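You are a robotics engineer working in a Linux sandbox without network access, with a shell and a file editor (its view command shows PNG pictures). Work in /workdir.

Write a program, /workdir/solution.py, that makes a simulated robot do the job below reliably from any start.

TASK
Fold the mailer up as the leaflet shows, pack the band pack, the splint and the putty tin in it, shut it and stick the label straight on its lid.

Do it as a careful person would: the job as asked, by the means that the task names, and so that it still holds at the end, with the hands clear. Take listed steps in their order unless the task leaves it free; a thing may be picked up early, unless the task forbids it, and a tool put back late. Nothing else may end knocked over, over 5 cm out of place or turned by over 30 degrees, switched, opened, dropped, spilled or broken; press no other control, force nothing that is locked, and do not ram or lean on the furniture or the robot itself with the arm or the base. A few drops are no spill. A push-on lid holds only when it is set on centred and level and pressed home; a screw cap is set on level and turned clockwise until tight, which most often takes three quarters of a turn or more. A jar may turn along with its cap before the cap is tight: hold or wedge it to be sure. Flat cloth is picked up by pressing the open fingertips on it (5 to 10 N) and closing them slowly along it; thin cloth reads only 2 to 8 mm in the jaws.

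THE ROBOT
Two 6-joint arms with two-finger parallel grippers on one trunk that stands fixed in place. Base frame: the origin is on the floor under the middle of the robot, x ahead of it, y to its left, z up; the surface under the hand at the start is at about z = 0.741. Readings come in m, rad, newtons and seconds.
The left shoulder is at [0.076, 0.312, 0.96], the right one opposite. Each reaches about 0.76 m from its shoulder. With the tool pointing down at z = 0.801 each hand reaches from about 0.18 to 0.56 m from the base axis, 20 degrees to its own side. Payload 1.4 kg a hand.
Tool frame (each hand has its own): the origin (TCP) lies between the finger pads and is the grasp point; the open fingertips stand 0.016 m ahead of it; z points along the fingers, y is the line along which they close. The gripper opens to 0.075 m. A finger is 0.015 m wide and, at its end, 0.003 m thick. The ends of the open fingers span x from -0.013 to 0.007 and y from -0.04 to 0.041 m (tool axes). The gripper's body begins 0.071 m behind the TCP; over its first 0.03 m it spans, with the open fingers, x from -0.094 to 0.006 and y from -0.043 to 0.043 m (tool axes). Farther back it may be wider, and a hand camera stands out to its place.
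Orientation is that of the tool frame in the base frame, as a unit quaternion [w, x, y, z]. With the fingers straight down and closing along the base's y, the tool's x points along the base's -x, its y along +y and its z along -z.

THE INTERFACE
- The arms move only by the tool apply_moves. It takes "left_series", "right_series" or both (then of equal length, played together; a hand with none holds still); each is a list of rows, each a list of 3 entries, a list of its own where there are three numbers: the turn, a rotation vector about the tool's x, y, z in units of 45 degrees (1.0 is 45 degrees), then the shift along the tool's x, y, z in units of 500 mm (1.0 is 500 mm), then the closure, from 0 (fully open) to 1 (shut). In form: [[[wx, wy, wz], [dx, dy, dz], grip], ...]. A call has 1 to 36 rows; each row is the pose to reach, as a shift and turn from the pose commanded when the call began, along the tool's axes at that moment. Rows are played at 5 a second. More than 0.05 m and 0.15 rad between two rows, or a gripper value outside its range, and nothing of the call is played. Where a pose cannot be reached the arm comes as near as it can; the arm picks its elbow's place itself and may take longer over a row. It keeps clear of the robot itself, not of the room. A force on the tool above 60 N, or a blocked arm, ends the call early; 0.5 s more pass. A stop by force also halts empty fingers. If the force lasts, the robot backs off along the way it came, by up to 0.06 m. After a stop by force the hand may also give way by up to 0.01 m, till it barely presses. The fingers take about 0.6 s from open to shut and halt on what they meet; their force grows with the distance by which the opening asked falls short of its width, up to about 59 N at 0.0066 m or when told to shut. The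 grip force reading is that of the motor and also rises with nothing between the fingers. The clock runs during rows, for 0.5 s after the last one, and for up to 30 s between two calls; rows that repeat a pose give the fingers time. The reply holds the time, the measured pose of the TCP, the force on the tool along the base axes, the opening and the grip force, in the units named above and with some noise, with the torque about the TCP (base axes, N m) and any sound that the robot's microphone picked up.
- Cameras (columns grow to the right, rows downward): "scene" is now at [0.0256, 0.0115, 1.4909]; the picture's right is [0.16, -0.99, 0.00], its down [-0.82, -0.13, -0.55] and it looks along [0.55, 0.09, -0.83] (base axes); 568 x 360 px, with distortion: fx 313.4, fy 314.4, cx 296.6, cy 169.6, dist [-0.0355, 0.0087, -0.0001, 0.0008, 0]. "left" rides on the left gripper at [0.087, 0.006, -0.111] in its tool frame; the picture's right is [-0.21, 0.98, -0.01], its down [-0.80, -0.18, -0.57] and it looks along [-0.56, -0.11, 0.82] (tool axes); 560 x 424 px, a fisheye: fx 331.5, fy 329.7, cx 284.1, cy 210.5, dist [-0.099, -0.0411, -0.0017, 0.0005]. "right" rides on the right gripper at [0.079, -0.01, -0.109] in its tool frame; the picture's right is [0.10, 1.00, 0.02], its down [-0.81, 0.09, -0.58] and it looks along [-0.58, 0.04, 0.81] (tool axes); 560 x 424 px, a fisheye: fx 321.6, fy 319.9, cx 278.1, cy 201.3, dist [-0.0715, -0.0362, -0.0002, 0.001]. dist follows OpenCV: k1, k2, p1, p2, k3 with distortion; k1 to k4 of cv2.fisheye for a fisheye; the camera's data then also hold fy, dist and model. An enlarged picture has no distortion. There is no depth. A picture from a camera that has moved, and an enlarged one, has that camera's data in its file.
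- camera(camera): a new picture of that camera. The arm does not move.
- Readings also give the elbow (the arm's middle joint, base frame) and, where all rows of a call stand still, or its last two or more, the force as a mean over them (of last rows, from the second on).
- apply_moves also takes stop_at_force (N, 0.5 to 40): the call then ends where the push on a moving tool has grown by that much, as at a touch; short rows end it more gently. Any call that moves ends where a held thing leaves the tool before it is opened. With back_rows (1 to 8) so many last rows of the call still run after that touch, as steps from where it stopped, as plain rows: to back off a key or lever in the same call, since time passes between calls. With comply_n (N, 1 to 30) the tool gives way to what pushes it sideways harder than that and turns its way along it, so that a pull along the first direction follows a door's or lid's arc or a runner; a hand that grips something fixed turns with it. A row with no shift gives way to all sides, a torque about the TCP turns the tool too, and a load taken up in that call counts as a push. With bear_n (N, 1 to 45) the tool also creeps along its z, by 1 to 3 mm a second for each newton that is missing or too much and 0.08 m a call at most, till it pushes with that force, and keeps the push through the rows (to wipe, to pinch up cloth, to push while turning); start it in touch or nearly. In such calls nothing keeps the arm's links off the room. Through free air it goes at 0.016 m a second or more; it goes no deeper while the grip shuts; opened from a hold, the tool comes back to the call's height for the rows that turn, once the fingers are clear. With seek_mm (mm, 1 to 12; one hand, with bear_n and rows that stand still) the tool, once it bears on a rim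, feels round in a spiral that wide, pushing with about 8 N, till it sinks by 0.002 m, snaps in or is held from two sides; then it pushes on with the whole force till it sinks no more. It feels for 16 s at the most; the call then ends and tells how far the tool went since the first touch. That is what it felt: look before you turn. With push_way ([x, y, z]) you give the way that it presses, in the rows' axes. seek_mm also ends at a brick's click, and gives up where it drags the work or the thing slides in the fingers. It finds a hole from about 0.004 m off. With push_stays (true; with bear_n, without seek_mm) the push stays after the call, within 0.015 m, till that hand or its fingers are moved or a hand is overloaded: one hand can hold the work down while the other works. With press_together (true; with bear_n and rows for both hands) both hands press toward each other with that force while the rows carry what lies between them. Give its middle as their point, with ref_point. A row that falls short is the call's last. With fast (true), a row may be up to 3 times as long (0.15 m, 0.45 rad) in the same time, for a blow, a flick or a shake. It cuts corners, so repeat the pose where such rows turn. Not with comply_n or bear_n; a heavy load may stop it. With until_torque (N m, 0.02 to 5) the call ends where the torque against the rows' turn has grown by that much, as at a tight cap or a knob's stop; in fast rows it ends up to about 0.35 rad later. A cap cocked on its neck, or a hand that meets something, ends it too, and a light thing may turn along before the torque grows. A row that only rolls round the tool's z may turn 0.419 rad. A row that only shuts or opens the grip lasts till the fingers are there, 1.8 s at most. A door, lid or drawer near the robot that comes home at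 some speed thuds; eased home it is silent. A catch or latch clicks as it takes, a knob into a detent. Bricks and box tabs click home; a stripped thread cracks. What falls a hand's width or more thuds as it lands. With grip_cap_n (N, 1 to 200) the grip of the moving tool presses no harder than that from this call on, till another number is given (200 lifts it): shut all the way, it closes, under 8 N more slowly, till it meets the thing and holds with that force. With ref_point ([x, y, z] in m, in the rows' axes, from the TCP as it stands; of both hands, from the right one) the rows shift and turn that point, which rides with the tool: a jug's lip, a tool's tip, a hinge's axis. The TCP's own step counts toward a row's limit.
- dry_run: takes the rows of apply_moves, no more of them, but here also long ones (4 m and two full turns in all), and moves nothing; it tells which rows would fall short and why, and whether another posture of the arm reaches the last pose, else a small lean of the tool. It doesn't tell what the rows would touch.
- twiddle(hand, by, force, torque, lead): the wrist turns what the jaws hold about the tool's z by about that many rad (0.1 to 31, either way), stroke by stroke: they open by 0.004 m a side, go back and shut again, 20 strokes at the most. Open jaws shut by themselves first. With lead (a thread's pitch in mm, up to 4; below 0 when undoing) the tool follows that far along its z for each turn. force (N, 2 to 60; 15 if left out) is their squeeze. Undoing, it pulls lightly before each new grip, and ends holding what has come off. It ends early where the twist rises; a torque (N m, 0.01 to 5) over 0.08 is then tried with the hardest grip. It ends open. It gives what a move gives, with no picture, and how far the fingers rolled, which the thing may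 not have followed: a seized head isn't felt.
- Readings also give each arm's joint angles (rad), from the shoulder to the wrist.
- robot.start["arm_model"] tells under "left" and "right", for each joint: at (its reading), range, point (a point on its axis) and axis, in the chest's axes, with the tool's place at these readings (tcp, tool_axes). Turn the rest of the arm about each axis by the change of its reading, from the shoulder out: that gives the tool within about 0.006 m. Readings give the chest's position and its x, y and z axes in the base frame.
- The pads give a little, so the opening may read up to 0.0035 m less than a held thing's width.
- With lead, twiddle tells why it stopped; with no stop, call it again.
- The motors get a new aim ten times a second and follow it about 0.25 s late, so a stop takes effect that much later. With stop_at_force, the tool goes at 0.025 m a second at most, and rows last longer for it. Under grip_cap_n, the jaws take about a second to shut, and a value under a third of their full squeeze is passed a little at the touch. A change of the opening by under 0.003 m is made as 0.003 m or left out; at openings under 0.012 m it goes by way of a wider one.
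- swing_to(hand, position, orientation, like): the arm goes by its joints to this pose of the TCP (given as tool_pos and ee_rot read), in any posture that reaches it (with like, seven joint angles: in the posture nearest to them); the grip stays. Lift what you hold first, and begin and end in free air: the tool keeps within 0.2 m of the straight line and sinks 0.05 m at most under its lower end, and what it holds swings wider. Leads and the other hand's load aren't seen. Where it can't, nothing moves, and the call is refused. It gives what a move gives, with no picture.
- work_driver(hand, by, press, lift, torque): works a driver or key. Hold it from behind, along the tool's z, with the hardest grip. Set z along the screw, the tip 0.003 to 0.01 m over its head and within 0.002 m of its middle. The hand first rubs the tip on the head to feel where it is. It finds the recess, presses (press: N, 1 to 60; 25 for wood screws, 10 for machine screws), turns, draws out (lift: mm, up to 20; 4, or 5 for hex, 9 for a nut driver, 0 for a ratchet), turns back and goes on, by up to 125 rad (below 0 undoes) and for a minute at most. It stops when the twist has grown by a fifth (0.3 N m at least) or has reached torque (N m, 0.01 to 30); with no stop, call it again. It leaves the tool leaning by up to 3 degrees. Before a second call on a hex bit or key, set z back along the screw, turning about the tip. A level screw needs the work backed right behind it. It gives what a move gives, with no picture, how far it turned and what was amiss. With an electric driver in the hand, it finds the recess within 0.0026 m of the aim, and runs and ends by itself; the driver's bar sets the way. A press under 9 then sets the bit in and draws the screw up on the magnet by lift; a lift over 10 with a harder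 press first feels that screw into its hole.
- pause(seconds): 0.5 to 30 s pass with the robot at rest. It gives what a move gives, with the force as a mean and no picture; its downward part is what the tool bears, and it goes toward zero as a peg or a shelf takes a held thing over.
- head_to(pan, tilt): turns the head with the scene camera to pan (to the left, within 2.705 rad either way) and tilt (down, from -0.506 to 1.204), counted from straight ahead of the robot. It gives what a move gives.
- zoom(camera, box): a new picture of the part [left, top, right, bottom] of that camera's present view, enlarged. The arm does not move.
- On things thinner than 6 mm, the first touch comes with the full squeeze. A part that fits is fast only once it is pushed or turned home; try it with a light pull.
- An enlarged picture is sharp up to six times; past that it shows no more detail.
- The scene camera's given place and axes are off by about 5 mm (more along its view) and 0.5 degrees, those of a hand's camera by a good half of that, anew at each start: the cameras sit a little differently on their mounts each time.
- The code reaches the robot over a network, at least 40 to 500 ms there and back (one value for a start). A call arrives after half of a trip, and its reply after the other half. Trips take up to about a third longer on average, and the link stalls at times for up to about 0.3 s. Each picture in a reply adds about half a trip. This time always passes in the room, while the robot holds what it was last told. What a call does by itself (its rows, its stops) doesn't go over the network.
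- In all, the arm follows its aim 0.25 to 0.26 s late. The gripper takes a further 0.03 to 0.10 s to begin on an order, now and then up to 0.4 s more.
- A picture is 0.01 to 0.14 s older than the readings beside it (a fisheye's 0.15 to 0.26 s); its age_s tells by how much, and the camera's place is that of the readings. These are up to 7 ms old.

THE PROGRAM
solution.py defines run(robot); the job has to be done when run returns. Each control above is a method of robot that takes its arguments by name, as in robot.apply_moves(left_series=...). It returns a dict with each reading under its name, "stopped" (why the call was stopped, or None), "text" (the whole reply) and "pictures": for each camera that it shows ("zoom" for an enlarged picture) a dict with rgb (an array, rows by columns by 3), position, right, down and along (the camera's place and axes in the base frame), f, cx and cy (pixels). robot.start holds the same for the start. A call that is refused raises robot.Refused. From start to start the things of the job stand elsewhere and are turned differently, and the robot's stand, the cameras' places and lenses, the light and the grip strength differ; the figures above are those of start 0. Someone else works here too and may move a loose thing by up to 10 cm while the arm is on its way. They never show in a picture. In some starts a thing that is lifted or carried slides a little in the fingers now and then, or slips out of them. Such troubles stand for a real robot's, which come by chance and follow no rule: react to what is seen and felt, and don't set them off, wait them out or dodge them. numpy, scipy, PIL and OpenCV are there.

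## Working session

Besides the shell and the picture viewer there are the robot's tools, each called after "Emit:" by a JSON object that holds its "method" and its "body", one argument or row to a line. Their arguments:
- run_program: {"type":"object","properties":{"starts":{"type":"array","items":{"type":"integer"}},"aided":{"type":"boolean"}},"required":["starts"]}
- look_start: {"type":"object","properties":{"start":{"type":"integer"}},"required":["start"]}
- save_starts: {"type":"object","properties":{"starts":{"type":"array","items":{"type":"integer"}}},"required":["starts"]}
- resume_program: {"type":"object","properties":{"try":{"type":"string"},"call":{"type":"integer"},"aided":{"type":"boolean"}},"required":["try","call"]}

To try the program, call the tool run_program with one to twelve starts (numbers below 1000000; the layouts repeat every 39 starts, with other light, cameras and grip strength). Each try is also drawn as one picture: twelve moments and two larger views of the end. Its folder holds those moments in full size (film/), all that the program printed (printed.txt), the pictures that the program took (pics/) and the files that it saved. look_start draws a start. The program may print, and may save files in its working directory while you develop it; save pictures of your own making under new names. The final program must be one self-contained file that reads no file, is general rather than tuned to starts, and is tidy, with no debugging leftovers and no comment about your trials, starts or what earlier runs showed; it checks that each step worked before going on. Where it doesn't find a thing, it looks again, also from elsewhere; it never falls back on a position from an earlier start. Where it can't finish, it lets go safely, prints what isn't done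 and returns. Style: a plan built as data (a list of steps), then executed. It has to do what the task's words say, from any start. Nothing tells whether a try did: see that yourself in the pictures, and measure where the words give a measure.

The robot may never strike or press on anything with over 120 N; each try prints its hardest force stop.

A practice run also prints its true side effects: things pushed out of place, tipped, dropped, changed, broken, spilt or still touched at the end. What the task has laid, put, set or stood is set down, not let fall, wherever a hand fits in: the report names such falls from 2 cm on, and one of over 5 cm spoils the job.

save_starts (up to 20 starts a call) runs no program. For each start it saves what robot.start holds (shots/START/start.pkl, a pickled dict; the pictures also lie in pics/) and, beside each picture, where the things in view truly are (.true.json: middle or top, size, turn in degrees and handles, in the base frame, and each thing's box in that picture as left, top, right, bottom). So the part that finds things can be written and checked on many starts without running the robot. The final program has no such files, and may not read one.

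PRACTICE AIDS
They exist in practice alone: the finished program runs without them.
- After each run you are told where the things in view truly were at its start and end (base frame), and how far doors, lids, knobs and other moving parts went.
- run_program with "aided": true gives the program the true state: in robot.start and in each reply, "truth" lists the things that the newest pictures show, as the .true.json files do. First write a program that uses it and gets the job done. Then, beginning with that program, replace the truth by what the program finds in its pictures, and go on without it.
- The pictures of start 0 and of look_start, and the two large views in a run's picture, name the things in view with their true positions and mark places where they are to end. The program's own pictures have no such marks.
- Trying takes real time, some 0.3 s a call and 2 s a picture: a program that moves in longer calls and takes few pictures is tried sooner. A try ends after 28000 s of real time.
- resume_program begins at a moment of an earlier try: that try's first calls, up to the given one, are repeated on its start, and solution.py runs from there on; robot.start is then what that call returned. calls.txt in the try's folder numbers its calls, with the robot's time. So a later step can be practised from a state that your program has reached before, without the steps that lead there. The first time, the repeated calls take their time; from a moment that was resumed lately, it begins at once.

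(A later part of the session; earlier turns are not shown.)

Emit:
{"method": "run_program", "body": {
  "starts": [275,276,279,280,286,291,296,298,304,308,309,311],
  "aided": true
}}

```text
start 275: the program ran to its end; ended at 1382 s after 617 calls; force stops 0; side effects: none; picture: runs/150_start275/film.png
truly, at the start (base frame, m): mailer middle [0.359, -0.017, 0.75], turned -85.0 degrees; band pack middle [0.51, -0.392, 0.757], turned 120.0 degrees; mailer inside top [0.363, -0.016, 0.751], turned -85.0 degrees; splint middle [0.675, 0.162, 0.758], turned -128.0 degrees; putty tin middle [0.606, 0.229, 0.757], turned 114.0 degrees; label middle [0.626, -0.321, 0.823], turned -93.0 degrees; mailer right front ear middle [0.278, -0.151, 0.75], turned to -0.0 degrees (shut 90.0, open 0.0); mailer right outer wall middle [0.37, -0.151, 0.75], turned to 0.0 degrees (shut 90.0, open 0.0); mailer right wall top middle [0.373, -0.186, 0.75], turned to 0.0 degrees (shut 90.0, open 0.0); mailer front wall middle [0.267, -0.024, 0.75], turned to 0.0 degrees (shut 90.0, open 0.0); mailer right inner wall middle [0.375, -0.22, 0.75], turned to 0.0 degrees (shut 90.0, open 0.0); mailer right back ear middle [0.461, -0.137, 0.75], turned to 0.0 degrees (shut 90.0, open 0.0); mailer back wall middle [0.452, -0.009, 0.75], turned to -0.0 degrees (shut 90.0, open 0.0); mailer left front ear middle [0.258, 0.103, 0.75], turned to -0.0 degrees (shut 90.0, open 0.0); mailer left outer wall middle [0.348, 0.118, 0.75], turned to 0.0 degrees (shut 90.0, open 0.0); mailer right lid wing middle [0.553, -0.117, 0.75], turned to 0.0 degrees (shut 90.0, open 0.0)
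truly, at the end (base frame, m): mailer middle [0.377, 0.047, 0.75], turned -85.0 degrees; band pack middle [0.38, 0.104, 0.76], turned -180.0 degrees; mailer inside top [0.381, 0.047, 0.751], turned -85.0 degrees; splint middle [0.385, -0.021, 0.761], turned -179.0 degrees; putty tin middle [0.394, 0.041, 0.76], turned -176.0 degrees; label middle [0.626, -0.321, 0.823], turned -93.0 degrees; mailer left lid wing middle [0.407, 0.158, 0.873], turned to 46.4 degrees (shut 90.0, open 0.0); mailer left wall top middle [0.368, 0.147, 0.813], turned to 80.3 degrees (shut 90.0, open 0.0); mailer left outer wall middle [0.367, 0.15, 0.781], turned to 89.6 degrees (shut 90.0, open 0.0); mailer left inner wall middle [0.368, 0.143, 0.783], turned to 99.0 degrees (shut 90.0, open 0.0); mailer tuck flap middle [0.413, 0.05, 0.954], turned to 36.6 degrees (shut 90.0, open 0.0); mailer right lid wing middle [0.426, -0.056, 0.873], turned to 49.9 degrees (shut 90.0, open 0.0); mailer lid middle [0.434, 0.052, 0.872], turned to 1.6 degrees (shut 90.0, open 0.0)
truly, parts that move: mailer right front ear turns from 90 (shut) to 0 (open) degrees: -0 at the start, -22.1 to 145.6 on the way, 89.5 at the end; mailer right outer wall turns from 90 (shut) to 0 (open) degrees: 0 at the start, 0 to 92.8 on the way, 89.6 at the end; mailer right wall top turns from 90 (shut) to 0 (open) degrees: 0 at the start, 0 to 81.9 on the way, 81.9 at the end; mailer front wall turns from 90 (shut) to 0 (open) degrees: 0 at the start, 0 to 146 on the way, 89.6 at the end; mailer right inner wall turns from 90 (shut) to 0 (open) degrees: 0 at the start, 0 to 104.2 on the way, 97.4 at the end; mailer right back ear turns from 90 (shut) to 0 (open) degrees: 0 at the start, -26.8 to 145.1 on the way, 89.6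 at the end; mailer back wall turns from 90 (shut) to 0 (open) degrees: -0 at the start, -1.1 to 146.9 on the way, 91.2 at the end; mailer left front ear turns from 90 (shut) to 0 (open) degrees: -0 at the start, -22.1 to 147.3 on the way, 89.6 at the end

start 276: the program ran to its end; ended at 1316 s after 609 calls; force stops 0; side effects: none; picture: runs/150_start276/film.png
truly, at the start (base frame, m): mailer middle [0.408, -0.012, 0.748], turned -125.0 degrees; band pack middle [0.351, 0.244, 0.756], turned -4.0 degrees; mailer inside top [0.412, -0.015, 0.75], turned -125.0 degrees; splint middle [0.482, -0.425, 0.755], turned 66.0 degrees; putty tin middle [0.627, 0.16, 0.756], turned 38.0 degrees; label middle [0.662, -0.281, 0.822], turned -62.0 degrees; mailer right wall top middle [0.312, -0.152, 0.748], turned to 0.0 degrees (shut 90.0, open 0.0); mailer right inner wall middle [0.292, -0.18, 0.748], turned to 0.0 degrees (shut 90.0, open 0.0); mailer right outer wall middle [0.332, -0.123, 0.748], turned to 0.0 degrees (shut 90.0, open 0.0); mailer right front ear middle [0.26, -0.065, 0.748], turned to -0.0 degrees (shut 90.0, open 0.0); mailer front wall middle [0.332, 0.04, 0.748], turned to 0.0 degrees (shut 90.0, open 0.0); mailer right back ear middle [0.411, -0.169, 0.748], turned to 0.0 degrees (shut 90.0, open 0.0); mailer left front ear middle [0.405, 0.145, 0.748], turned to -0.0 degrees (shut 90.0, open 0.0); mailer back wall middle [0.485, -0.065, 0.748], turned to -0.0 degrees (shut 90.0, open 0.0); mailer right lid wing middle [0.495, -0.213, 0.748], turned to 0.0 degrees (shut 90.0, open 0.0); mailer left outer wall middle [0.485, 0.099, 0.748], turned to 0.0 degrees (shut 90.0, open 0.0)
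truly, at the end (base frame, m): mailer middle [0.421, 0.045, 0.748], turned -93.0 degrees; putty tin middle [0.435, 0.038, 0.759], turned 81.0 degrees; label middle [0.422, 0.03, 0.811], turned -93.0 degrees; mailer left wall top middle [0.426, 0.145, 0.812], turned to 79.8 degrees (shut 90.0, open 0.0); mailer left front ear middle [0.391, 0.146, 0.779], turned to 89.5 degrees (shut 90.0, open 0.0); mailer left outer wall middle [0.426, 0.148, 0.78], turned to 89.6 degrees (shut 90.0, open 0.0); mailer left inner wall middle [0.426, 0.141, 0.781], turned to 99.4 degrees (shut 90.0, open 0.0); mailer left lid wing middle [0.426, 0.137, 0.786], turned to 89.2 degrees (shut 90.0, open 0.0)
truly, parts that move: mailer right wall top turns from 90 (shut) to 0 (open) degrees: 0 at the start, 0 to 83.9 on the way, 81.1 at the end; mailer right inner wall turns from 90 (shut) to 0 (open) degrees: 0 at the start, 0 to 109.1 on the way, 98.2 at the end; mailer right outer wall turns from 90 (shut) to 0 (open) degrees: 0 at the start, -0.1 to 92.3 on the way, 89.6 at the end; mailer right front ear turns from 90 (shut) to 0 (open) degrees: -0 at the start, -57.3 to 144.1 on the way, 89.5 at the end; mailer front wall turns from 90 (shut) to 0 (open) degrees: 0 at the start, 0 to 156.1 on the way, 89.2 at the end; mailer right back ear turns from 90 (shut) to 0 (open) degrees: 0 at the start, -41.7 to 144.3 on the way, 89.6 at the end; mailer left front ear turns from 90 (shut) to 0 (open) degrees: -0 at the start, -57.3 to 146.2 on the way, 89.5 at the end; mailer back wall turns from 90 (shut) to 0 (open) degrees: -0 at the start, -1.2 to 151.2 on the way, 91.2 at the end

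start 279: the program ran to its end; ended at 1422 s after 573 calls; force stops 0; side effects: none; picture: runs/150_start279/film.png
truly, at the start (base frame, m): mailer middle [0.417, 0.023, 0.732], turned -132.0 degrees; band pack middle [0.52, 0.394, 0.74], turned -135.0 degrees; mailer inside top [0.42, 0.02, 0.734], turned -132.0 degrees; splint middle [0.449, -0.295, 0.74], turned 82.0 degrees; putty tin middle [0.624, 0.264, 0.74], turned -108.0 degrees; label middle [0.619, -0.255, 0.806], turned -116.0 degrees; mailer right wall top middle [0.304, -0.104, 0.732], turned to 0.0 degrees (shut 90.0, open 0.0); mailer right inner wall middle [0.281, -0.129, 0.732], turned to 0.0 degrees (shut 90.0, open 0.0); mailer right outer wall middle [0.327, -0.078, 0.732], turned to 0.0 degrees (shut 90.0, open 0.0); mailer right back ear middle [0.401, -0.133, 0.732], turned to 0.0 degrees (shut 90.0, open 0.0); mailer right front ear middle [0.264, -0.011, 0.732], turned to -0.0 degrees (shut 90.0, open 0.0); mailer right lid wing middle [0.479, -0.187, 0.732], turned to 0.0 degrees (shut 90.0, open 0.0); mailer back wall middle [0.487, -0.039, 0.732], turned to -0.0 degrees (shut 90.0, open 0.0); mailer front wall middle [0.348, 0.085, 0.732], turned to 0.0 degrees (shut 90.0, open 0.0); mailer lid middle [0.555, -0.1, 0.732], turned to -0.0 degrees (shut 90.0, open 0.0); mailer tuck flap middle [0.62, -0.159, 0.732], turned to -0.0 degrees (shut 90.0, open 0.0)
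truly, at the end (base frame, m): mailer middle [0.564, 0.024, 0.732], turned -103.0 degrees; band pack middle [0.557, -0.046, 0.743], turned 167.0 degrees; mailer inside top [0.568, 0.023, 0.734], turned -103.0 degrees; splint middle [0.581, 0.086, 0.743], turned -19.0 degrees; putty tin middle [0.556, 0.023, 0.743], turned -118.0 degrees; label middle [0.619, -0.255, 0.806], turned -116.0 degrees
truly, parts that move: mailer right wall top turns from 90 (shut) to 0 (open) degrees: 0 at the start, 0 to 80.7 on the way, 80.7 at the end; mailer right inner wall turns from 90 (shut) to 0 (open) degrees: 0 at the start, 0 to 109.9 on the way, 98.5 at the end; mailer right outer wall turns from 90 (shut) to 0 (open) degrees: 0 at the start, 0 to 92.4 on the way, 89.6 at the end; mailer right back ear turns from 90 (shut) to 0 (open) degrees: 0 at the start, -31.1 to 144.1 on the way, 89.6 at the end; mailer right front ear turns from 90 (shut) to 0 (open) degrees: -0 at the start, -20.7 to 146.2 on the way, 89.6 at the end; mailer right lid wing turns from 90 (shut) to 0 (open) degrees: 0 at the start, -1.4 to 152.4 on the way, 88.8 at the end; mailer back wall turns from 90 (shut) to 0 (open) degrees: -0 at the start, -0.4 to 148.6 on the way, 91.2 at the end; mailer front wall turns from 90 (shut) to 0 (open) degrees: 0 at the start, 0 to 145.4 on the way, 90.6 at the end

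start 280: the program ran to its end; ended at 1480 s after 757 calls; force stops 0; side effects: none; picture: runs/150_start280/film.png
truly, at the start (base frame, m): mailer middle [0.344, 0.067, 0.75], turned -96.0 degrees; band pack middle [0.333, -0.313, 0.758], turned -95.0 degrees; mailer inside top [0.348, 0.067, 0.751], turned -96.0 degrees; splint middle [0.498, 0.356, 0.758], turned 85.0 degrees; putty tin middle [0.566, 0.27, 0.758], turned -132.0 degrees; label middle [0.451, -0.279, 0.823], turned -86.0 degrees; mailer right wall top middle [0.327, -0.102, 0.75], turned to 0.0 degrees (shut 90.0, open 0.0); mailer right inner wall middle [0.324, -0.136, 0.75], turned to 0.0 degrees (shut 90.0, open 0.0); mailer right outer wall middle [0.331, -0.067, 0.75], turned to 0.0 degrees (shut 90.0, open 0.0); mailer right front ear middle [0.24, -0.05, 0.75], turned to -0.0 degrees (shut 90.0, open 0.0); mailer right back ear middle [0.423, -0.069, 0.75], turned to 0.0 degrees (shut 90.0, open 0.0); mailer front wall middle [0.252, 0.077, 0.75], turned to 0.0 degrees (shut 90.0, open 0.0); mailer back wall middle [0.437, 0.058, 0.75], turned to -0.0 degrees (shut 90.0, open 0.0); mailer right lid wing middle [0.517, -0.067, 0.75], turned to 0.0 degrees (shut 90.0, open 0.0); label feeder middle [0.488, -0.277, 0.786], turned -86.0 degrees; mailer left inner wall middle [0.365, 0.27, 0.75], turned to 0.0 degrees (shut 90.0, open 0.0)
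truly, at the end (base frame, m): mailer middle [0.426, 0.047, 0.75], turned -95.0 degrees; putty tin middle [0.434, 0.041, 0.761], turned -132.0 degrees; label middle [0.423, 0.033, 0.812], turned -95.0 degrees; label feeder middle [0.487, -0.278, 0.786], turned -84.0 degrees; mailer left wall top middle [0.435, 0.147, 0.813], turned to 80.0 degrees (shut 90.0, open 0.0); mailer left front ear middle [0.401, 0.15, 0.78], turned to 89.5 degrees (shut 90.0, open 0.0); mailer left outer wall middle [0.435, 0.15, 0.782], turned to 89.6 degrees (shut 90.0, open 0.0); mailer left inner wall middle [0.435, 0.143, 0.783], turned to 99.3 degrees (shut 90.0, open 0.0); mailer left lid wing middle [0.435, 0.139, 0.787], turned to 89.1 degrees (shut 90.0, open 0.0)
truly, parts that move: mailer right wall top turns from 90 (shut) to 0 (open) degrees: 0 at the start, -0.1 to 80.2 on the way, 80.2 at the end; mailer right inner wall turns from 90 (shut) to 0 (open) degrees: 0 at the start, 0 to 108.6 on the way, 99 at the end; mailer right outer wall turns from 90 (shut) to 0 (open) degrees: 0 at the start, -2.3 to 90.4 on the way, 89.6 at the end; mailer right front ear turns from 90 (shut) to 0 (open) degrees: -0 at the start, -49.2 to 145.1 on the way, 89.5 at the end; mailer right back ear turns from 90 (shut) to 0 (open) degrees: 0 at the start, -36.2 to 142.8 on the way, 89.5 at the end; mailer front wall turns from 90 (shut) to 0 (open) degrees: 0 at the start, 0 to 153.8 on the way, 89.2 at the end; mailer back wall turns from 90 (shut) to 0 (open) degrees: -0 at the start, -0.3 to 150 on the way, 91.2 at the end; mailer right lid wing turns from 90 (shut) to 0 (open) degrees: 0 at the start, -1.8 to 156.9 on the way, 92.2 at the end

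start 286: the program ran to its end; ended at 1568 s after 679 calls; force stops 0; side effects: none; picture: runs/150_start286/film.png
truly, at the start (base frame, m): mailer middle [0.454, 0.065, 0.744], turned 35.0 degrees; band pack middle [0.607, -0.306, 0.752], turned 35.0 degrees; mailer inside top [0.452, 0.068, 0.746], turned 35.0 degrees; splint middle [0.228, 0.353, 0.752], turned -179.0 degrees; putty tin middle [0.53, 0.379, 0.752], turned -123.0 degrees; label middle [0.515, -0.19, 0.818], turned -63.0 degrees; mailer lid middle [0.348, 0.216, 0.744], turned to -0.0 degrees (shut 90.0, open 0.0); mailer tuck flap middle [0.298, 0.287, 0.744], turned to -0.0 degrees (shut 90.0, open 0.0); mailer left lid wing middle [0.253, 0.15, 0.744], turned to 0.0 degrees (shut 90.0, open 0.0); mailer back wall middle [0.401, 0.141, 0.744], turned to -0.0 degrees (shut 90.0, open 0.0); mailer right lid wing middle [0.442, 0.283, 0.744], turned to 0.0 degrees (shut 90.0, open 0.0); mailer left back ear middle [0.297, 0.066, 0.744], turned to 0.0 degrees (shut 90.0, open 0.0); mailer right back ear middle [0.506, 0.213, 0.744], turned to 0.0 degrees (shut 90.0, open 0.0); mailer left outer wall middle [0.344, -0.013, 0.744], turned to 0.0 degrees (shut 90.0, open 0.0); mailer left wall top middle [0.316, -0.033, 0.744], turned to 0.0 degrees (shut 90.0, open 0.0); mailer right outer wall middle [0.565, 0.143, 0.744], turned to 0.0 degrees (shut 90.0, open 0.0)
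truly, at the end (base frame, m): mailer middle [0.38, 0.019, 0.744], turned -98.0 degrees; band pack middle [0.378, 0.078, 0.755], turned -19.0 degrees; mailer inside top [0.384, 0.018, 0.746], turned -98.0 degrees; splint middle [0.379, -0.052, 0.755], turned 175.0 degrees; putty tin middle [0.379, 0.011, 0.755], turned -135.0 degrees; label middle [0.515, -0.19, 0.818], turned -63.0 degrees; mailer left lid wing middle [0.433, 0.12, 0.867], turned to 48.6 degrees (shut 90.0, open 0.0); mailer left wall top middle [0.393, 0.118, 0.808], turned to 79.8 degrees (shut 90.0, open 0.0); mailer right lid wing middle [0.404, -0.092, 0.867], turned to 50.2 degrees (shut 90.0, open 0.0); mailer left outer wall middle [0.394, 0.121, 0.776], turned to 89.7 degrees (shut 90.0, open 0.0); mailer left inner wall middle [0.393, 0.114, 0.777], turned to 99.5 degrees (shut 90.0, open 0.0); mailer right wall top middle [0.367, -0.08, 0.808], turned to 80.4 degrees (shut 90.0, open 0.0); mailer right outer wall middle [0.366, -0.084, 0.776], turned to 89.6 degrees (shut 90.0, open 0.0); mailer right inner wall middle [0.367, -0.077, 0.777], turned to 98.9 degrees (shut 90.0, open 0.0); label feeder middle [0.548, -0.174, 0.78], turned -63.0 degrees; mailer leaflet middle [0.7, 0.484, 0.875], turned -83.0 degrees
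truly, parts that move: mailer lid turns from 90 (shut) to 0 (open) degrees: -0 at the start, -20 to 14.1 on the way, 2.4 at the end; mailer tuck flap turns from 90 (shut) to 0 (open) degrees: -0 at the start, -0.2 to 59.3 on the way, 32.7 at the end; mailer left lid wing turns from 90 (shut) to 0 (open) degrees: 0 at the start, -14.2 to 88.9 on the way, 48.6 at the end; mailer back wall turns from 90 (shut) to 0 (open) degrees: -0 at the start, -1 to 145.8 on the way, 91 at the end; mailer right lid wing turns from 90 (shut) to 0 (open) degrees: 0 at the start, -0.3 to 90.5 on the way, 50.2 at the end; mailer left back ear turns from 90 (shut) to 0 (open) degrees: 0 at the start, -23.4 to 141 on the way, 89.6 at the end; mailer right back ear turns from 90 (shut) to 0 (open) degrees: 0 at the start, -21.4 to 151.7 on the way, 89.6 at the end; mailer left outer wall turns from 90 (shut) to 0 (open) degrees: 0 at the start, 0 to 93.6 on the way, 89.7 at the end

start 291: the program ran to its end; ended at 1560 s after 678 calls; force stops 0; side effects: none; picture: runs/150_start291/film.png
truly, at the start (base frame, m): mailer middle [0.304, 0.117, 0.749], turned -98.0 degrees; band pack middle [0.343, 0.451, 0.756], turned 103.0 degrees; mailer inside top [0.308, 0.117, 0.75], turned -98.0 degrees; splint middle [0.233, -0.177, 0.757], turned 96.0 degrees; putty tin middle [0.257, 0.417, 0.756], turned -161.0 degrees; label middle [0.442, -0.198, 0.822], turned -61.0 degrees; mailer right outer wall middle [0.285, -0.016, 0.749], turned to 0.0 degrees (shut 90.0, open 0.0); mailer right wall top middle [0.28, -0.051, 0.749], turned to 0.0 degrees (shut 90.0, open 0.0); mailer right inner wall middle [0.275, -0.085, 0.749], turned to 0.0 degrees (shut 90.0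, open 0.0); mailer right front ear middle [0.195, 0.004, 0.749], turned to -0.0 degrees (shut 90.0, open 0.0); mailer right back ear middle [0.377, -0.022, 0.749], turned to 0.0 degrees (shut 90.0, open 0.0); mailer left outer wall middle [0.324, 0.251, 0.749], turned to 0.0 degrees (shut 90.0, open 0.0); mailer left wall top middle [0.329, 0.285, 0.749], turned to 0.0 degrees (shut 90.0, open 0.0); mailer front wall middle [0.212, 0.131, 0.749], turned to 0.0 degrees (shut 90.0, open 0.0); mailer left inner wall middle [0.334, 0.319, 0.749], turned to 0.0 degrees (shut 90.0, open 0.0); mailer left front ear middle [0.232, 0.256, 0.749], turned to -0.0 degrees (shut 90.0, open 0.0)
truly, at the end (base frame, m): mailer middle [0.458, 0.027, 0.749], turned -85.0 degrees; band pack middle [0.462, -0.043, 0.759], turned 5.0 degrees; mailer inside top [0.462, 0.027, 0.75], turned -85.0 degrees; splint middle [0.453, 0.086, 0.76], turned -8.0 degrees; putty tin middle [0.47, 0.015, 0.76], turned 116.0 degrees; label middle [0.442, -0.198, 0.822], turned -61.0 degrees; label feeder middle [0.475, -0.18, 0.785], turned -61.0 degrees; mailer left lid wing middle [0.448, 0.119, 0.833], turned to 89.8 degrees (shut 90.0, open 0.0); mailer left wall top middle [0.449, 0.127, 0.812], turned to 82.1 degrees (shut 90.0, open 0.0); mailer left outer wall middle [0.449, 0.13, 0.78], turned to 89.6 degrees (shut 90.0, open 0.0); mailer left inner wall middle [0.449, 0.123, 0.782], turned to 97.2 degrees (shut 90.0, open 0.0)
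truly, parts that move: mailer right outer wall turns from 90 (shut) to 0 (open) degrees: 0 at the start, -2.5 to 90.6 on the way, 89.6 at the end; mailer right wall top turns from 90 (shut) to 0 (open) degrees: 0 at the start, 0 to 82.2 on the way, 82.2 at the end; mailer right inner wall turns from 90 (shut) to 0 (open) degrees: 0 at the start, 0 to 105.2 on the way, 97.2 at the end; mailer right front ear turns from 90 (shut) to 0 (open) degrees: -0 at the start, -23.8 to 148 on the way, 89.5 at the end; mailer right back ear turns from 90 (shut) to 0 (open) degrees: 0 at the start, -26.8 to 142.8 on the way, 89.5 at the end; mailer left outer wall turns from 90 (shut) to 0 (open) degrees: 0 at the start, 0 to 92.3 on the way, 89.6 at the end; mailer left wall top turns from 90 (shut) to 0 (open) degrees: 0 at the start, 0 to 82.1 on the way, 82.1 at the end; mailer front wall turns from 90 (shut) to 0 (open) degrees: 0 at the start, 0 to 146.9 on the way, 89.5 at the end

start 296: the program ran to its end; ended at 1663 s after 624 calls; force stops 0; side effects: none; picture: runs/150_start296/film.png
truly, at the start (base frame, m): mailer middle [0.266, 0.171, 0.749], turned -92.0 degrees; band pack middle [0.32, -0.213, 0.757], turned 90.0 degrees; mailer inside top [0.27, 0.171, 0.751], turned -92.0 degrees; splint middle [0.439, 0.473, 0.757], turned 89.0 degrees; putty tin middle [0.329, 0.489, 0.758], turned 52.0 degrees; label middle [0.568, -0.09, 0.823], turned -99.0 degrees; mailer right wall top middle [0.261, 0.002, 0.749], turned to 0.0 degrees (shut 90.0, open 0.0); mailer right inner wall middle [0.26, -0.033, 0.749], turned to 0.0 degrees (shut 90.0, open 0.0); mailer right outer wall middle [0.262, 0.036, 0.749], turned to 0.0 degrees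 (shut 90.0, open 0.0); mailer right back ear middle [0.354, 0.041, 0.749], turned to 0.0 degrees (shut 90.0, open 0.0); mailer right front ear middle [0.171, 0.047, 0.749], turned to -0.0 degrees (shut 90.0, open 0.0); mailer left back ear middle [0.362, 0.296, 0.749], turned to 0.0 degrees (shut 90.0, open 0.0); mailer left outer wall middle [0.27, 0.306, 0.749], turned to 0.0 degrees (shut 90.0, open 0.0); mailer left wall top middle [0.271, 0.341, 0.749], turned to 0.0 degrees (shut 90.0, open 0.0); mailer left inner wall middle [0.272, 0.375, 0.749], turned to 0.0 degrees (shut 90.0, open 0.0); mailer right lid wing middle [0.448, 0.051, 0.749], turned to 0.0 degrees (shut 90.0, open 0.0)
truly, at the end (base frame, m): mailer middle [0.411, 0.038, 0.749], turned -90.0 degrees; putty tin middle [0.421, 0.036, 0.761], turned 99.0 degrees; label middle [0.413, 0.027, 0.812], turned -93.0 degrees; mailer left wall top middle [0.411, 0.139, 0.813], turned to 80.6 degrees (shut 90.0, open 0.0); mailer left front ear middle [0.376, 0.138, 0.78], turned to 89.5 degrees (shut 90.0, open 0.0); mailer leaflet middle [0.624, 0.56, 0.881], turned -75.0 degrees; mailer left outer wall middle [0.411, 0.142, 0.781], turned to 89.6 degrees (shut 90.0, open 0.0); mailer left inner wall middle [0.411, 0.135, 0.783], turned to 98.7 degrees (shut 90.0, open 0.0); mailer left lid wing middle [0.411, 0.131, 0.787], turned to 89.1 degrees (shut 90.0, open 0.0); mailer right wall top middle [0.412, -0.062, 0.813], turned to 80.9 degrees (shut 90.0, open 0.0)
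truly, parts that move: mailer right wall top turns from 90 (shut) to 0 (open) degrees: 0 at the start, -0.1 to 80.9 on the way, 80.9 at the end; mailer right inner wall turns from 90 (shut) to 0 (open) degrees: 0 at the start, 0 to 105.9 on the way, 98.4 at the end; mailer right outer wall turns from 90 (shut) to 0 (open) degrees: 0 at the start, -2.3 to 91.4 on the way, 89.6 at the end; mailer right back ear turns from 90 (shut) to 0 (open) degrees: 0 at the start, -32.3 to 143 on the way, 89.6 at the end; mailer right front ear turns from 90 (shut) to 0 (open) degrees: -0 at the start, -11.4 to 148 on the way, 89.5 at the end; mailer left back ear turns from 90 (shut) to 0 (open) degrees: 0 at the start, -34 to 142.4 on the way, 89.6 at the end; mailer left outer wall turns from 90 (shut) to 0 (open) degrees: 0 at the start, 0 to 93.7 on the way, 89.6 at the end; mailer left wall top turns from 90 (shut) to 0 (open) degrees: 0 at the start, -0.1 to 80.6 on the way, 80.6 at the end

start 298: the program ran to its end; ended at 1350 s after 598 calls; force stops 0; side effects: none; picture: runs/150_start298/film.png
truly, at the start (base frame, m): mailer middle [0.447, 0.078, 0.742], turned -120.0 degrees; band pack middle [0.415, 0.291, 0.749], turned 13.0 degrees; mailer inside top [0.451, 0.076, 0.743], turned -120.0 degrees; splint middle [0.636, 0.293, 0.748], turned -41.0 degrees; putty tin middle [0.621, -0.255, 0.749], turned 63.0 degrees; label middle [0.739, -0.16, 0.815], turned -96.0 degrees; mailer left front ear middle [0.43, 0.234, 0.742], turned to -0.0 degrees (shut 90.0, open 0.0); mailer right inner wall middle [0.347, -0.099, 0.742], turned to 0.0 degrees (shut 90.0, open 0.0); mailer left inner wall middle [0.548, 0.256, 0.742], turned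 to 0.0 degrees (shut 90.0, open 0.0)
truly, at the end (base frame, m): mailer middle [0.403, 0.047, 0.742], turned -93.0 degrees; splint middle [0.402, 0.106, 0.751], turned -4.0 degrees; putty tin middle [0.412, 0.05, 0.752], turned 60.0 degrees; label middle [0.406, 0.031, 0.804], turned -96.0 degrees; mailer left wall top middle [0.408, 0.147, 0.805], turned to 77.7 degrees (shut 90.0, open 0.0); mailer left front ear middle [0.373, 0.148, 0.772], turned to 89.6 degrees (shut 90.0, open 0.0); mailer left outer wall middle [0.408, 0.15, 0.773], turned to 89.7 degrees (shut 90.0, open 0.0); mailer left inner wall middle [0.408, 0.143, 0.775], turned to 101.5 degrees (shut 90.0, open 0.0); mailer left lid wing middle [0.408, 0.139, 0.779], turned to 89.1 degrees (shut 90.0, open 0.0)
truly, parts that move: mailer left front ear turns from 90 (shut) to 0 (open) degrees: -0 at the start, -49.5 to 147.8 on the way, 89.6 at the end; mailer right inner wall turns from 90 (shut) to 0 (open) degrees: 0 at the start, 0 to 109.3 on the way, 98.5 at the end; mailer left inner wall turns from 90 (shut) to 0 (open) degrees: 0 at the start, 0 to 112.5 on the way, 101.5 at the end; mailer front wall turns from 90 (shut) to 0 (open) degrees: 0 at the start, 0 to 153.7 on the way, 89.2 at the end; mailer left wall top turns from 90 (shut) to 0 (open) degrees: 0 at the start, -0.1 to 79.6 on the way, 77.7 at the end; mailer left outer wall turns from 90 (shut) to 0 (open) degrees: 0 at the start, -2.4 to 90.4 on the way, 89.7 at the end; mailer left back ear turns from 90 (shut) to 0 (open) degrees: 0 at the start, -48.4 to 141.5 on the way, 89.6 at the end; mailer back wall turns from 90 (shut) to 0 (open) degrees: -0 at the start, -0.3 to 153.1 on the way, 91.2 at the end

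start 304: the program ran to its end; ended at 1604 s after 696 calls; force stops 0; side effects: none; picture: runs/150_start304/film.png
truly, at the start (base frame, m): mailer middle [0.479, 0.021, 0.741], turned 124.0 degrees; band pack middle [0.447, -0.414, 0.749], turned -6.0 degrees; mailer inside top [0.476, 0.019, 0.742], turned 124.0 degrees; splint middle [0.279, 0.41, 0.748], turned -159.0 degrees; putty tin middle [0.494, 0.282, 0.749], turned -119.0 degrees; label middle [0.546, -0.293, 0.814], turned -79.0 degrees; mailer right inner wall middle [0.365, 0.191, 0.741], turned to 0.0 degrees (shut 90.0, open 0.0); mailer right wall top middle [0.384, 0.162, 0.741], turned to 0.0 degrees (shut 90.0, open 0.0); mailer lid middle [0.326, -0.082, 0.741], turned to 0.0 degrees (shut 90.0, open 0.0); mailer tuck flap middle [0.253, -0.131, 0.741], turned to -0.0 degrees (shut 90.0, open 0.0); mailer right outer wall middle [0.404, 0.133, 0.741], turned to 0.0 degrees (shut 90.0, open 0.0); mailer left lid wing middle [0.389, -0.178, 0.741], turned to 0.0 degrees (shut 90.0, open 0.0); mailer right back ear middle [0.332, 0.076, 0.741], turned to 0.0 degrees (shut 90.0, open 0.0); mailer right front ear middle [0.484, 0.178, 0.741], turned to -0.0 degrees (shut 90.0, open 0.0); mailer back wall middle [0.401, -0.031, 0.741], turned to -0.0 degrees (shut 90.0, open 0.0); mailer right lid wing middle [0.261, 0.014, 0.741], turned to 0.0 degrees (shut 90.0, open 0.0)
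truly, at the end (base frame, m): mailer middle [0.586, 0.006, 0.741], turned -104.0 degrees; band pack middle [0.594, 0.061, 0.752], turned -25.0 degrees; mailer inside top [0.59, 0.005, 0.742], turned -104.0 degrees; splint middle [0.563, -0.056, 0.751], turned -21.0 degrees; putty tin middle [0.582, -0.004, 0.752], turned -134.0 degrees; label middle [0.546, -0.293, 0.814], turned -79.0 degrees; label feeder middle [0.583, -0.286, 0.777], turned -79.0 degrees
truly, parts that move: mailer right inner wall turns from 90 (shut) to 0 (open) degrees: 0 at the start, 0 to 109.1 on the way, 98.8 at the end; mailer right wall top turns from 90 (shut) to 0 (open) degrees: 0 at the start, 0 to 80.5 on the way, 80.5 at the end; mailer lid turns from 90 (shut) to 0 (open) degrees: 0 at the start, -1.2 to 86.7 on the way, 48.2 at the end; mailer tuck flap turns from 90 (shut) to 0 (open) degrees: -0 at the start, -1.8 to 113.7 on the way, 65.7 at the end; mailer right outer wall turns from 90 (shut) to 0 (open) degrees: 0 at the start, -2.4 to 90.9 on the way, 89.6 at the end; mailer left lid wing turns from 90 (shut) to 0 (open) degrees: 0 at the start, 0 to 148.8 on the way, 88 at the end; mailer right back ear turns from 90 (shut) to 0 (open) degrees: 0 at the start, -31.8 to 142.9 on the way, 89.6 at the end; mailer right front ear turns from 90 (shut) to 0 (open) degrees: -0 at the start, -17.4 to 148.5 on the way, 89.6 at the end

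start 308: the program ran to its end; ended at 1500 s after 651 calls; force stops 0; side effects: none; picture: runs/150_start308/film.png
truly, at the start (base frame, m): mailer middle [0.382, 0.074, 0.747], turned -114.0 degrees; band pack middle [0.654, 0.239, 0.755], turned 97.0 degrees; mailer inside top [0.386, 0.073, 0.749], turned -114.0 degrees; splint middle [0.414, -0.237, 0.754], turned -155.0 degrees; putty tin middle [0.582, 0.186, 0.756], turned -17.0 degrees; label middle [0.622, -0.3, 0.821], turned -93.0 degrees; mailer right inner wall middle [0.301, -0.113, 0.747], turned to 0.0 degrees (shut 90.0, open 0.0); mailer right wall top middle [0.314, -0.082, 0.747], turned to 0.0 degrees (shut 90.0, open 0.0); mailer right back ear middle [0.415, -0.079, 0.747], turned to 0.0 degrees (shut 90.0, open 0.0); mailer right outer wall middle [0.328, -0.05, 0.747], turned to 0.0 degrees (shut 90.0, open 0.0); mailer front wall middle [0.297, 0.111, 0.747], turned to 0.0 degrees (shut 90.0, open 0.0); mailer left front ear middle [0.349, 0.228, 0.747], turned to -0.0 degrees (shut 90.0, open 0.0); mailer right lid wing middle [0.506, -0.106, 0.747], turned to 0.0 degrees (shut 90.0, open 0.0); mailer left outer wall middle [0.436, 0.198, 0.747], turned to 0.0 degrees (shut 90.0, open 0.0); mailer right front ear middle [0.247, -0.006, 0.747], turned to -0.0 degrees (shut 90.0, open 0.0); mailer left wall top middle [0.45, 0.23, 0.747], turned to 0.0 degrees (shut 90.0, open 0.0)
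truly, at the end (base frame, m): mailer middle [0.409, 0.048, 0.747], turned -93.0 degrees; putty tin middle [0.415, 0.053, 0.759], turned -14.0 degrees; label middle [0.411, 0.031, 0.81], turned -96.0 degrees; mailer left wall top middle [0.415, 0.148, 0.811], turned to 79.1 degrees (shut 90.0, open 0.0); mailer left front ear middle [0.38, 0.15, 0.778], turned to 89.6 degrees (shut 90.0, open 0.0); mailer left outer wall middle [0.415, 0.151, 0.779], turned to 89.7 degrees (shut 90.0, open 0.0); mailer left inner wall middle [0.414, 0.144, 0.781], turned to 100.1 degrees (shut 90.0, open 0.0); mailer left lid wing middle [0.414, 0.14, 0.785], turned to 89.1 degrees (shut 90.0, open 0.0)
truly, parts that move: mailer right inner wall turns from 90 (shut) to 0 (open) degrees: 0 at the start, 0 to 108 on the way, 99.1 at the end; mailer right wall top turns from 90 (shut) to 0 (open) degrees: 0 at the start, 0 to 80.2 on the way, 80.2 at the end; mailer right back ear turns from 90 (shut) to 0 (open) degrees: 0 at the start, -45.7 to 145.1 on the way, 89.6 at the end; mailer right outer wall turns from 90 (shut) to 0 (open) degrees: 0 at the start, -0.1 to 92.5 on the way, 89.6 at the end; mailer front wall turns from 90 (shut) to 0 (open) degrees: 0 at the start, 0 to 156.6 on the way, 89.2 at the end; mailer left front ear turns from 90 (shut) to 0 (open) degrees: -0 at the start, -59.4 to 144.7 on the way, 89.6 at the end; mailer right lid wing turns from 90 (shut) to 0 (open) degrees: 0 at the start, 0 to 150.8 on the way, 89.1 at the end; mailer left outer wall turns from 90 (shut) to 0 (open) degrees: 0 at the start, -2.2 to 90.4 on the way, 89.7 at the end

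start 309: the program ran to its end; ended at 1410 s after 655 calls; force stops 0; side effects: none; picture: runs/150_start309/film.png
truly, at the start (base frame, m): mailer middle [0.251, 0.193, 0.741], turned -87.0 degrees; band pack middle [0.294, 0.489, 0.749], turned -100.0 degrees; mailer inside top [0.255, 0.193, 0.743], turned -87.0 degrees; splint middle [0.447, 0.411, 0.748], turned -45.0 degrees; putty tin middle [0.335, -0.196, 0.749], turned -45.0 degrees; label middle [0.511, -0.182, 0.815], turned -110.0 degrees; mailer right wall top middle [0.261, 0.024, 0.741], turned to 0.0 degrees (shut 90.0, open 0.0); mailer right inner wall middle [0.263, -0.011, 0.741], turned to 0.0 degrees (shut 90.0, open 0.0); mailer right outer wall middle [0.259, 0.058, 0.741], turned to 0.0 degrees (shut 90.0, open 0.0); mailer right back ear middle [0.35, 0.071, 0.741], turned to 0.0 degrees (shut 90.0, open 0.0); mailer right front ear middle [0.167, 0.061, 0.741], turned to -0.0 degrees (shut 90.0, open 0.0); mailer left outer wall middle [0.243, 0.328, 0.741], turned to 0.0 degrees (shut 90.0, open 0.0); mailer left wall top middle [0.241, 0.363, 0.741], turned to 0.0 degrees (shut 90.0, open 0.0); mailer right lid wing middle [0.443, 0.089, 0.741], turned to 0.0 degrees (shut 90.0, open 0.0); mailer left back ear middle [0.335, 0.326, 0.741], turned to 0.0 degrees (shut 90.0, open 0.0); mailer left inner wall middle [0.239, 0.397, 0.741], turned to 0.0 degrees (shut 90.0, open 0.0)
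truly, at the end (base frame, m): mailer middle [0.405, 0.084, 0.741], turned -93.0 degrees; splint middle [0.418, 0.146, 0.751], turned -2.0 degrees; label middle [0.407, 0.069, 0.804], turned -98.0 degrees; mailer left wall top middle [0.41, 0.184, 0.805], turned to 82.4 degrees (shut 90.0, open 0.0); mailer left front ear middle [0.375, 0.186, 0.772], turned to 89.5 degrees (shut 90.0, open 0.0); mailer left outer wall middle [0.41, 0.187, 0.773], turned to 89.6 degrees (shut 90.0, open 0.0); mailer left inner wall middle [0.41, 0.18, 0.774], turned to 96.9 degrees (shut 90.0, open 0.0); mailer left lid wing middle [0.41, 0.176, 0.779], turned to 89.1 degrees (shut 90.0, open 0.0); label feeder middle [0.545, -0.195, 0.777], turned -109.0 degrees; mailer front wall middle [0.343, 0.087, 0.773], turned to 89.2 degrees (shut 90.0, open 0.0); mailer tuck flap middle [0.346, 0.087, 0.772], turned to 88.6 degrees (shut 90.0, open 0.0); mailer lid middle [0.405, 0.084, 0.802], turned to 91.0 degrees (shut 90.0, open 0.0); mailer leaflet middle [0.685, 0.497, 0.873], turned -83.0 degrees
truly, parts that move: mailer right wall top turns from 90 (shut) to 0 (open) degrees: 0 at the start, 0 to 89.9 on the way, 80.1 at the end; mailer right inner wall turns from 90 (shut) to 0 (open) degrees: 0 at the start, 0 to 100.9 on the way, 99.1 at the end; mailer right outer wall turns from 90 (shut) to 0 (open) degrees: 0 at the start, -2.4 to 90.9 on the way, 89.6 at the end; mailer right back ear turns from 90 (shut) to 0 (open) degrees: 0 at the start, -43.8 to 140.5 on the way, 89.6 at the end; mailer right front ear turns from 90 (shut) to 0 (open) degrees: -0 at the start, -54.8 to 149.2 on the way, 89.5 at the end; mailer left outer wall turns from 90 (shut) to 0 (open) degrees: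 0 at the start, -0.1 to 92.9 on the way, 89.6 at the end; mailer left wall top turns from 90 (shut) to 0 (open) degrees: 0 at the start, 0 to 85.2 on the way, 82.4 at the end; mailer right lid wing turns from 90 (shut) to 0 (open) degrees: 0 at the start, -0.5 to 156.9 on the way, 92.1 at the end

start 311: the program ran to its end; ended at 1386 s after 646 calls; force stops 0; side effects: none; picture: runs/150_start311/film.png
truly, at the start (base frame, m): mailer middle [0.43, 0.056, 0.749], turned -93.0 degrees; band pack middle [0.501, 0.329, 0.757], turned -116.0 degrees; mailer inside top [0.434, 0.055, 0.751], turned -93.0 degrees; splint middle [0.403, 0.406, 0.757], turned 78.0 degrees; putty tin middle [0.348, -0.229, 0.757], turned 0.0 degrees; label middle [0.521, -0.179, 0.823], turned -122.0 degrees; mailer right front ear middle [0.332, -0.067, 0.749], turned to 0.0 degrees (shut 90.0, open 0.0); mailer front wall middle [0.338, 0.06, 0.749], turned to 0.0 degrees (shut 90.0, open 0.0); mailer right outer wall middle [0.424, -0.079, 0.749], turned to 0.0 degrees (shut 90.0, open 0.0); mailer right wall top middle [0.422, -0.114, 0.749], turned to 0.0 degrees (shut 90.0, open 0.0); mailer left front ear middle [0.345, 0.187, 0.749], turned to -0.0 degrees (shut 90.0, open 0.0); mailer right inner wall middle [0.42, -0.148, 0.749], turned to 0.0 degrees (shut 90.0, open 0.0); mailer left outer wall middle [0.437, 0.19, 0.749], turned to 0.0 degrees (shut 90.0, open 0.0); mailer left wall top middle [0.439, 0.225, 0.749], turned to 0.0 degrees (shut 90.0, open 0.0); mailer left inner wall middle [0.441, 0.259, 0.749], turned to 0.0 degrees (shut 90.0, open 0.0); mailer right back ear middle [0.516, -0.076, 0.749], turned to 0.0 degrees (shut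 90.0, open 0.0)
truly, at the end (base frame, m): mailer middle [0.437, 0.072, 0.749], turned -96.0 degrees; splint middle [0.445, 0.128, 0.76], turned -4.0 degrees; label middle [0.439, 0.059, 0.812], turned -98.0 degrees; mailer left wall top middle [0.448, 0.171, 0.813], turned to 79.5 degrees (shut 90.0, open 0.0); mailer left front ear middle [0.414, 0.175, 0.78], turned to 89.6 degrees (shut 90.0, open 0.0); mailer left outer wall middle [0.448, 0.175, 0.781], turned to 89.7 degrees (shut 90.0, open 0.0); mailer left inner wall middle [0.447, 0.168, 0.782], turned to 99.8 degrees (shut 90.0, open 0.0); mailer left lid wing middle [0.447, 0.164, 0.786], turned to 89.1 degrees (shut 90.0, open 0.0); label feeder middle [0.54, -0.2, 0.785], turned -117.0 degrees; mailer leaflet middle [0.687, 0.425, 0.88], turned -86.0 degrees; mailer front wall middle [0.376, 0.078, 0.78], turned to 89.2 degrees (shut 90.0, open 0.0); mailer tuck flap middle [0.379, 0.078, 0.779], turned to 88.6 degrees (shut 90.0, open 0.0); mailer lid middle [0.437, 0.072, 0.81], turned to 91.0 degrees (shut 90.0, open 0.0)
truly, parts that move: mailer right front ear turns from 90 (shut) to 0 (open) degrees: 0 at the start, -25.5 to 145.7 on the way, 89.5 at the end; mailer front wall turns from 90 (shut) to 0 (open) degrees: 0 at the start, 0 to 147.5 on the way, 89.2 at the end; mailer right outer wall turns from 90 (shut) to 0 (open) degrees: 0 at the start, -2.1 to 91.4 on the way, 89.6 at the end; mailer right wall top turns from 90 (shut) to 0 (open) degrees: 0 at the start, 0 to 80.5 on the way, 80.5 at the end; mailer left front ear turns from 90 (shut) to 0 (open) degrees: -0 at the start, -25.5 to 145.9 on the way, 89.6 at the end; mailer right inner wall turns from 90 (shut) to 0 (open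) degrees: 0 at the start, 0 to 108.6 on the way, 98.7 at the end; mailer left outer wall turns from 90 (shut) to 0 (open) degrees: 0 at the start, 0 to 92 on the way, 89.7 at the end; mailer left wall top turns from 90 (shut) to 0 (open) degrees: 0 at the start, 0 to 79.6 on the way, 79.5 at the end
```

```bash
cd /workdir; python3 tools/sum.py 'runs/150_*'
```

```text
150_start275 Not done: fold the tuck flap; fold the left  END [1382s #617] real 2022 cpu 107
    pack band pack#419 x3  band pack is not between the fingers @pack>carry>feel. | fold tuck flap#547 x5 dd
150_start276 Done. END [1316s #609] real 2097 cpu 115
    
150_start279 Not done: shut the lid; press the lid home;  END [1422s #573] real 2153 cpu 114
    shut lid#522 x5
150_start280 Done. END [1479s #757] real 2273 cpu 132
    pack band pack#504 x2 d | pack putty tin#604 x2  left hand has no free way @begin>travel>route.
150_start286 Not done: fold the tuck flap; fold the left  END [1568s #679] real 2298 cpu 125
    lift front wall#190 x2 | stand back wall up#253 x2 d | fold tuck flap#593 x5 dddd
150_start291 Not done: shut the lid; press the lid home;  END [1560s #678] real 2382 cpu 145
    lock right side#405 x6 d there is no place for the mailer where the hands have room @bring_to>best_place. | shut lid#614 x5 d
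150_start296 Done. END [1661s #624] real 2470 cpu 111
    lift front wall#134 x2 | fold tuck flap#520 x2 d
150_start298 Done. END [1349s #598] real 2126 cpu 108
    
150_start304 Not done: shut the lid; press the lid home;  END [1598s #696] real 2356 cpu 122
    crease front wall#106 x1 ddd | pack splint#448 x5 dd | shut lid#664 x5  left hand has no reach at stop 16 of its stroke @shut_lid>plan>plan_stroke.
150_start308 Done. END [1499s #651] real 2258 cpu 124
    lift front wall#156 x2  a hand was stopped in its stroke @.
150_start309 Done. END [1409s #655] real 2188 cpu 119
    pack splint#474 x2  splint has been moved @pack>carry.
150_start311 Done. END [1386s #646] real 2203 cpu 118
    turn in right back ear#232 x1 d band pack is not between the fingers @set_aside>carry>feel. | pack splint#470 x2  splint is not between the fingers @pack>carry>feel.
```

```bash
cd /workdir && for r in 275 286 296; do echo "== $r"; W=230 X=' [LR](o|t|i|fe|be)=[-0-9(!)]+' G='STEP|SEEN|>>|PRINT|DRAG|MOVED mailer' sh s.sh 150_start$r "bend the tuck" "wing" | head -5; done; for r in 279 291 304; do echo "== $r"; W=150 sh g.sh 150_start$r "fold the right wing" 16; done; for r in 276 280 296 298 308 309 311; do echo "== $r $(grep -E "LID" runs/150_start$r/log.txt | awk '!s[$2]++' | sed 's/   LID //' | tr -s ' ' | head -2 | tr '\n' '|') $(grep STUCK runs/150_start$r/log.txt)"; done
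```

```text
== 275
@#537] bend tuck flap (0); MOVED mailer [20 4 0] 2 ; MOVED mailer [-8 -3 0] -2 ; lid=5 tuck=38(!34) Lw=47 Rw=48
#547] fold tuck flap (0); MOVED mailer [-20 3 0] 2 ; MOVED mailer [-7 1 0] 1 ; lid=4 tuck=36 Lw=47 Rw=49
#557] fold tuck flap (1); MOVED mailer [-28 0 0] 3 ; lid=4 tuck=35 Lw=46 Rw=49
#567] fold tuck flap (2); DRAG 3 to [420 38 747] -90; tuck=36 Lw=47 Rw=50; MOVED mailer [-5 -1 0] 0 ; MOVED mailer [-9 -1 0] 2 ; MOVED mailer [-8 0 0] 1 ; lid=6 tuck=31(!37) Lw=43 Rw=47
#587] fold tuck flap (3); MOVED mailer [-37 -5 0] 8 ; MOVED mailer [-7 1 0] 2 ; lid=4 tuck=35 Lw=45 Rw=49
== 286
@#583] bend tuck flap (0); MOVED mailer [39 1 0] -1 ; MOVED mailer [-17 0 0] 4 ; tuck=39(!28) Lw=55(!49) Rw=56
#593] fold tuck flap (0); DRAG 2 to [410 40 753] -90; tuck=39(!28) Lw=55(!49) Rw=57(!51); MOVED mailer [-5 0 0] 2 ; MOVED mailer [-17 -7 0] 3 ; MOVED mailer [-11 -1 0] 3 ; lid=4 tuck=38(!31) Lw=49 Rw=50
#612] fold tuck flap (1); DRAG 3 to [410 40 753] -90; tuck=38 Lw=53 Rw=55(!51); MOVED mailer [-14 -6 0] 3 ; MOVED mailer [-6 0 0] 1 ; lid=4 tuck=38 Lw=48 Rw=50
#631] fold tuck flap (2); MOVED mailer [-9 5 0] -1 ; MOVED mailer [-19 1 0] -4 fold_tuck>work_flaps>wait; MOVED mailer [-16 0 0] -5 ; lid=5 tuck=32 Lw=48 Rw=49
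#641] fold tuck flap (3); DRAG 3 to [402 31 753] -91; tuck=32 Lw=48 Rw=50; MOVED mailer [-33 7 0] -8 ; MOVED mailer [-7 1 0] -1 ; lid=4 tuck=33 Lw=48 Rw=49
== 296
@#510] bend tuck flap (0); MOVED mailer [22 2 0] 2 ; MOVED mailer [-12 -2 0] -2 ; lid=4 tuck=38 Lw=49 Rw=48
#520] fold tuck flap (0); MOVED mailer [20 8 0] -1 ; MOVED mailer [-15 -2 0] -4 ; MOVED mailer [-18 4 0] -6 ; lid=4 tuck=41 Lw=48 Rw=47
#530] fold tuck flap (1); DRAG 3 to [410 40 757] -90; tuck=41 Lw=48 Rw=47; lid=4 tuck=70 Lw=49 Rw=48;

== 279
STEP [1207s #506] fold the right wing (0)
 MOVED mailer [1 9 0] -3 trying>step_back>travel>follow
 SEEN [414 50 731] -94 | tuck=69 Lw=88 Rw=89
STEP [1252s #522] shut the lid (0)
 LID 8: tip[-18 31 178] box[-4 -1 1] lid 18 tuck 85
 MOVED mailer [6 -2 0] -1 
 MOVED mailer [25 1 0] -5 
 LID 72: tip[-22 -29 79] box[-5 30 1] lid 78 tuck 74
 MOVED mailer [-5 -1 0] 1 
 LID 90: tip[-18 -53 65] box[-4 25 1] lid 87 tuck 48
 MOVED mailer [-6 2 0] 2 
 LID 60: tip[-21 -47 176] box[-5 19 1] lid 54 tuck 55
 SEEN [434 49 731] -97 | lid=57 tuck=72(!55)
STEP [1293s #536] shut the lid (1)
 MOVED mailer [32 -8 0] -2 
 LID 65: tip[-18 -25 100] box[-1 32 1] lid 70 tuck 65
== 291
STEP [1326s #597] fold the right wing (0)
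 MOVED mailer [0 11 0] -3 trying>step_back>travel>follow
 SEEN [401 85 750] -92 | lid=9 tuck=72 Lw=90 Rw=92
STEP [1369s #614] shut the lid (0)
 DRAG 3 to [410 25 750] -90, got to [410 25 750] -90
 SEEN [408 23 750] -90 | lid=9 tuck=74 Lw=90 Rw=90
 MOVED mailer [5 0 0] -1 
 LID 17: tip[-21 17 157] box[-2 4 -1] lid 21 tuck 112
 LID 72: tip[-20 -30 78] box[-3 8 -1] lid 75 tuck 126
 MOVED mailer [-3 -3 0] 0 
 LID 90: tip[-18 -51 74] box[-1 6 -1] lid 79 tuck 99
 MOVED mailer [-6 2 0] 1 
 LID 60: tip[-22 -48 176] box[-3 0 -1] lid 49 tuck 74
 SEEN [409 24 750] -90 | lid=50
STEP [1428s #635] shut the lid (1)
 MOVED mailer [31 -3 0] -2 
== 304
STEP [1449s #648] fold the right wing (0)
 MOVED mailer [1 18 0] -5 trying>step_back>travel>follow
 SEEN [433 39 747] -91 | tuck=66 Lw=87 Rw=88
STEP [1493s #664] shut the lid (0)
 LID 8: tip[-15 34 179] box[5 5 -6] lid 17 tuck 71
 MOVED mailer [7 2 0] -3 
 MOVED mailer [15 0 0] -3 
 MOVED mailer [9 -1 0] -3 
 LID 72: tip[-23 -29 79] box[4 36 -6] lid 78 tuck 70
 MOVED mailer [-4 -2 0] 1 
 LID 90: tip[-18 -54 64] box[6 33 -6] lid 87 tuck 48
 MOVED mailer [-7 2 0] 2 
 LID 60: tip[-22 -46 177] box[4 26 -6] lid 54 tuck 54
 SEEN [455 40 747] -97 | lid=57 tuck=72(!54)
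STEP [1536s #678] shut the lid (1)
 MOVED mailer [33 -8 0] -2 
== 276 8: tip[-20 33 168] box[-3 -6 -3] lid 10 tuck 118|72: tip[-21 -33 79] box[-3 1 -3] lid 76 tuck 125|   STUCK [15 2 60] yaw 0.0 tilt 2 lid 91.0
== 280 14: tip[-19 23 160] box[9 -2 9] lid 17 tuck 120|72: tip[-18 -30 82] box[7 5 9] lid 73 tuck 135|   STUCK [14 -2 71] yaw 0.0 tilt 2 lid 91.0
== 296 9: tip[-21 31 165] box[1 3 -8] lid 9 tuck 116|72: tip[-18 -27 85] box[2 3 -8] lid 70 tuck 144|   STUCK [11 2 55] yaw -3.0 tilt 2 lid 91.0
== 298 8: tip[-18 32 172] box[-2 -2 -3] lid 13 tuck 115|72: tip[-19 -32 80] box[-2 3 -3] lid 75 tuck 131|   STUCK [16 4 59] yaw -3.0 tilt 2 lid 91.1
== 308 8: tip[-20 32 166] box[-2 -3 -3] lid 8 tuck 119|72: tip[-20 -32 83] box[-2 -3 -3] lid 71 tuck 136|   STUCK [17 3 60] yaw -3.0 tilt 2 lid 91.0
== 309 8: tip[-20 32 164] box[-4 -1 -7] lid 8 tuck 118|72: tip[-19 -32 80] box[-4 -1 -7] lid 73 tuck 138|   STUCK [15 3 56] yaw -5.0 tilt 2 lid 91.0
== 311 10: tip[-20 30 169] box[2 6 -10] lid 11 tuck 107|72: tip[-22 -31 79] box[2 17 -10] lid 76 tuck 124|   STUCK [13 3 53] yaw -2.0 tilt 2 lid 91.0
```

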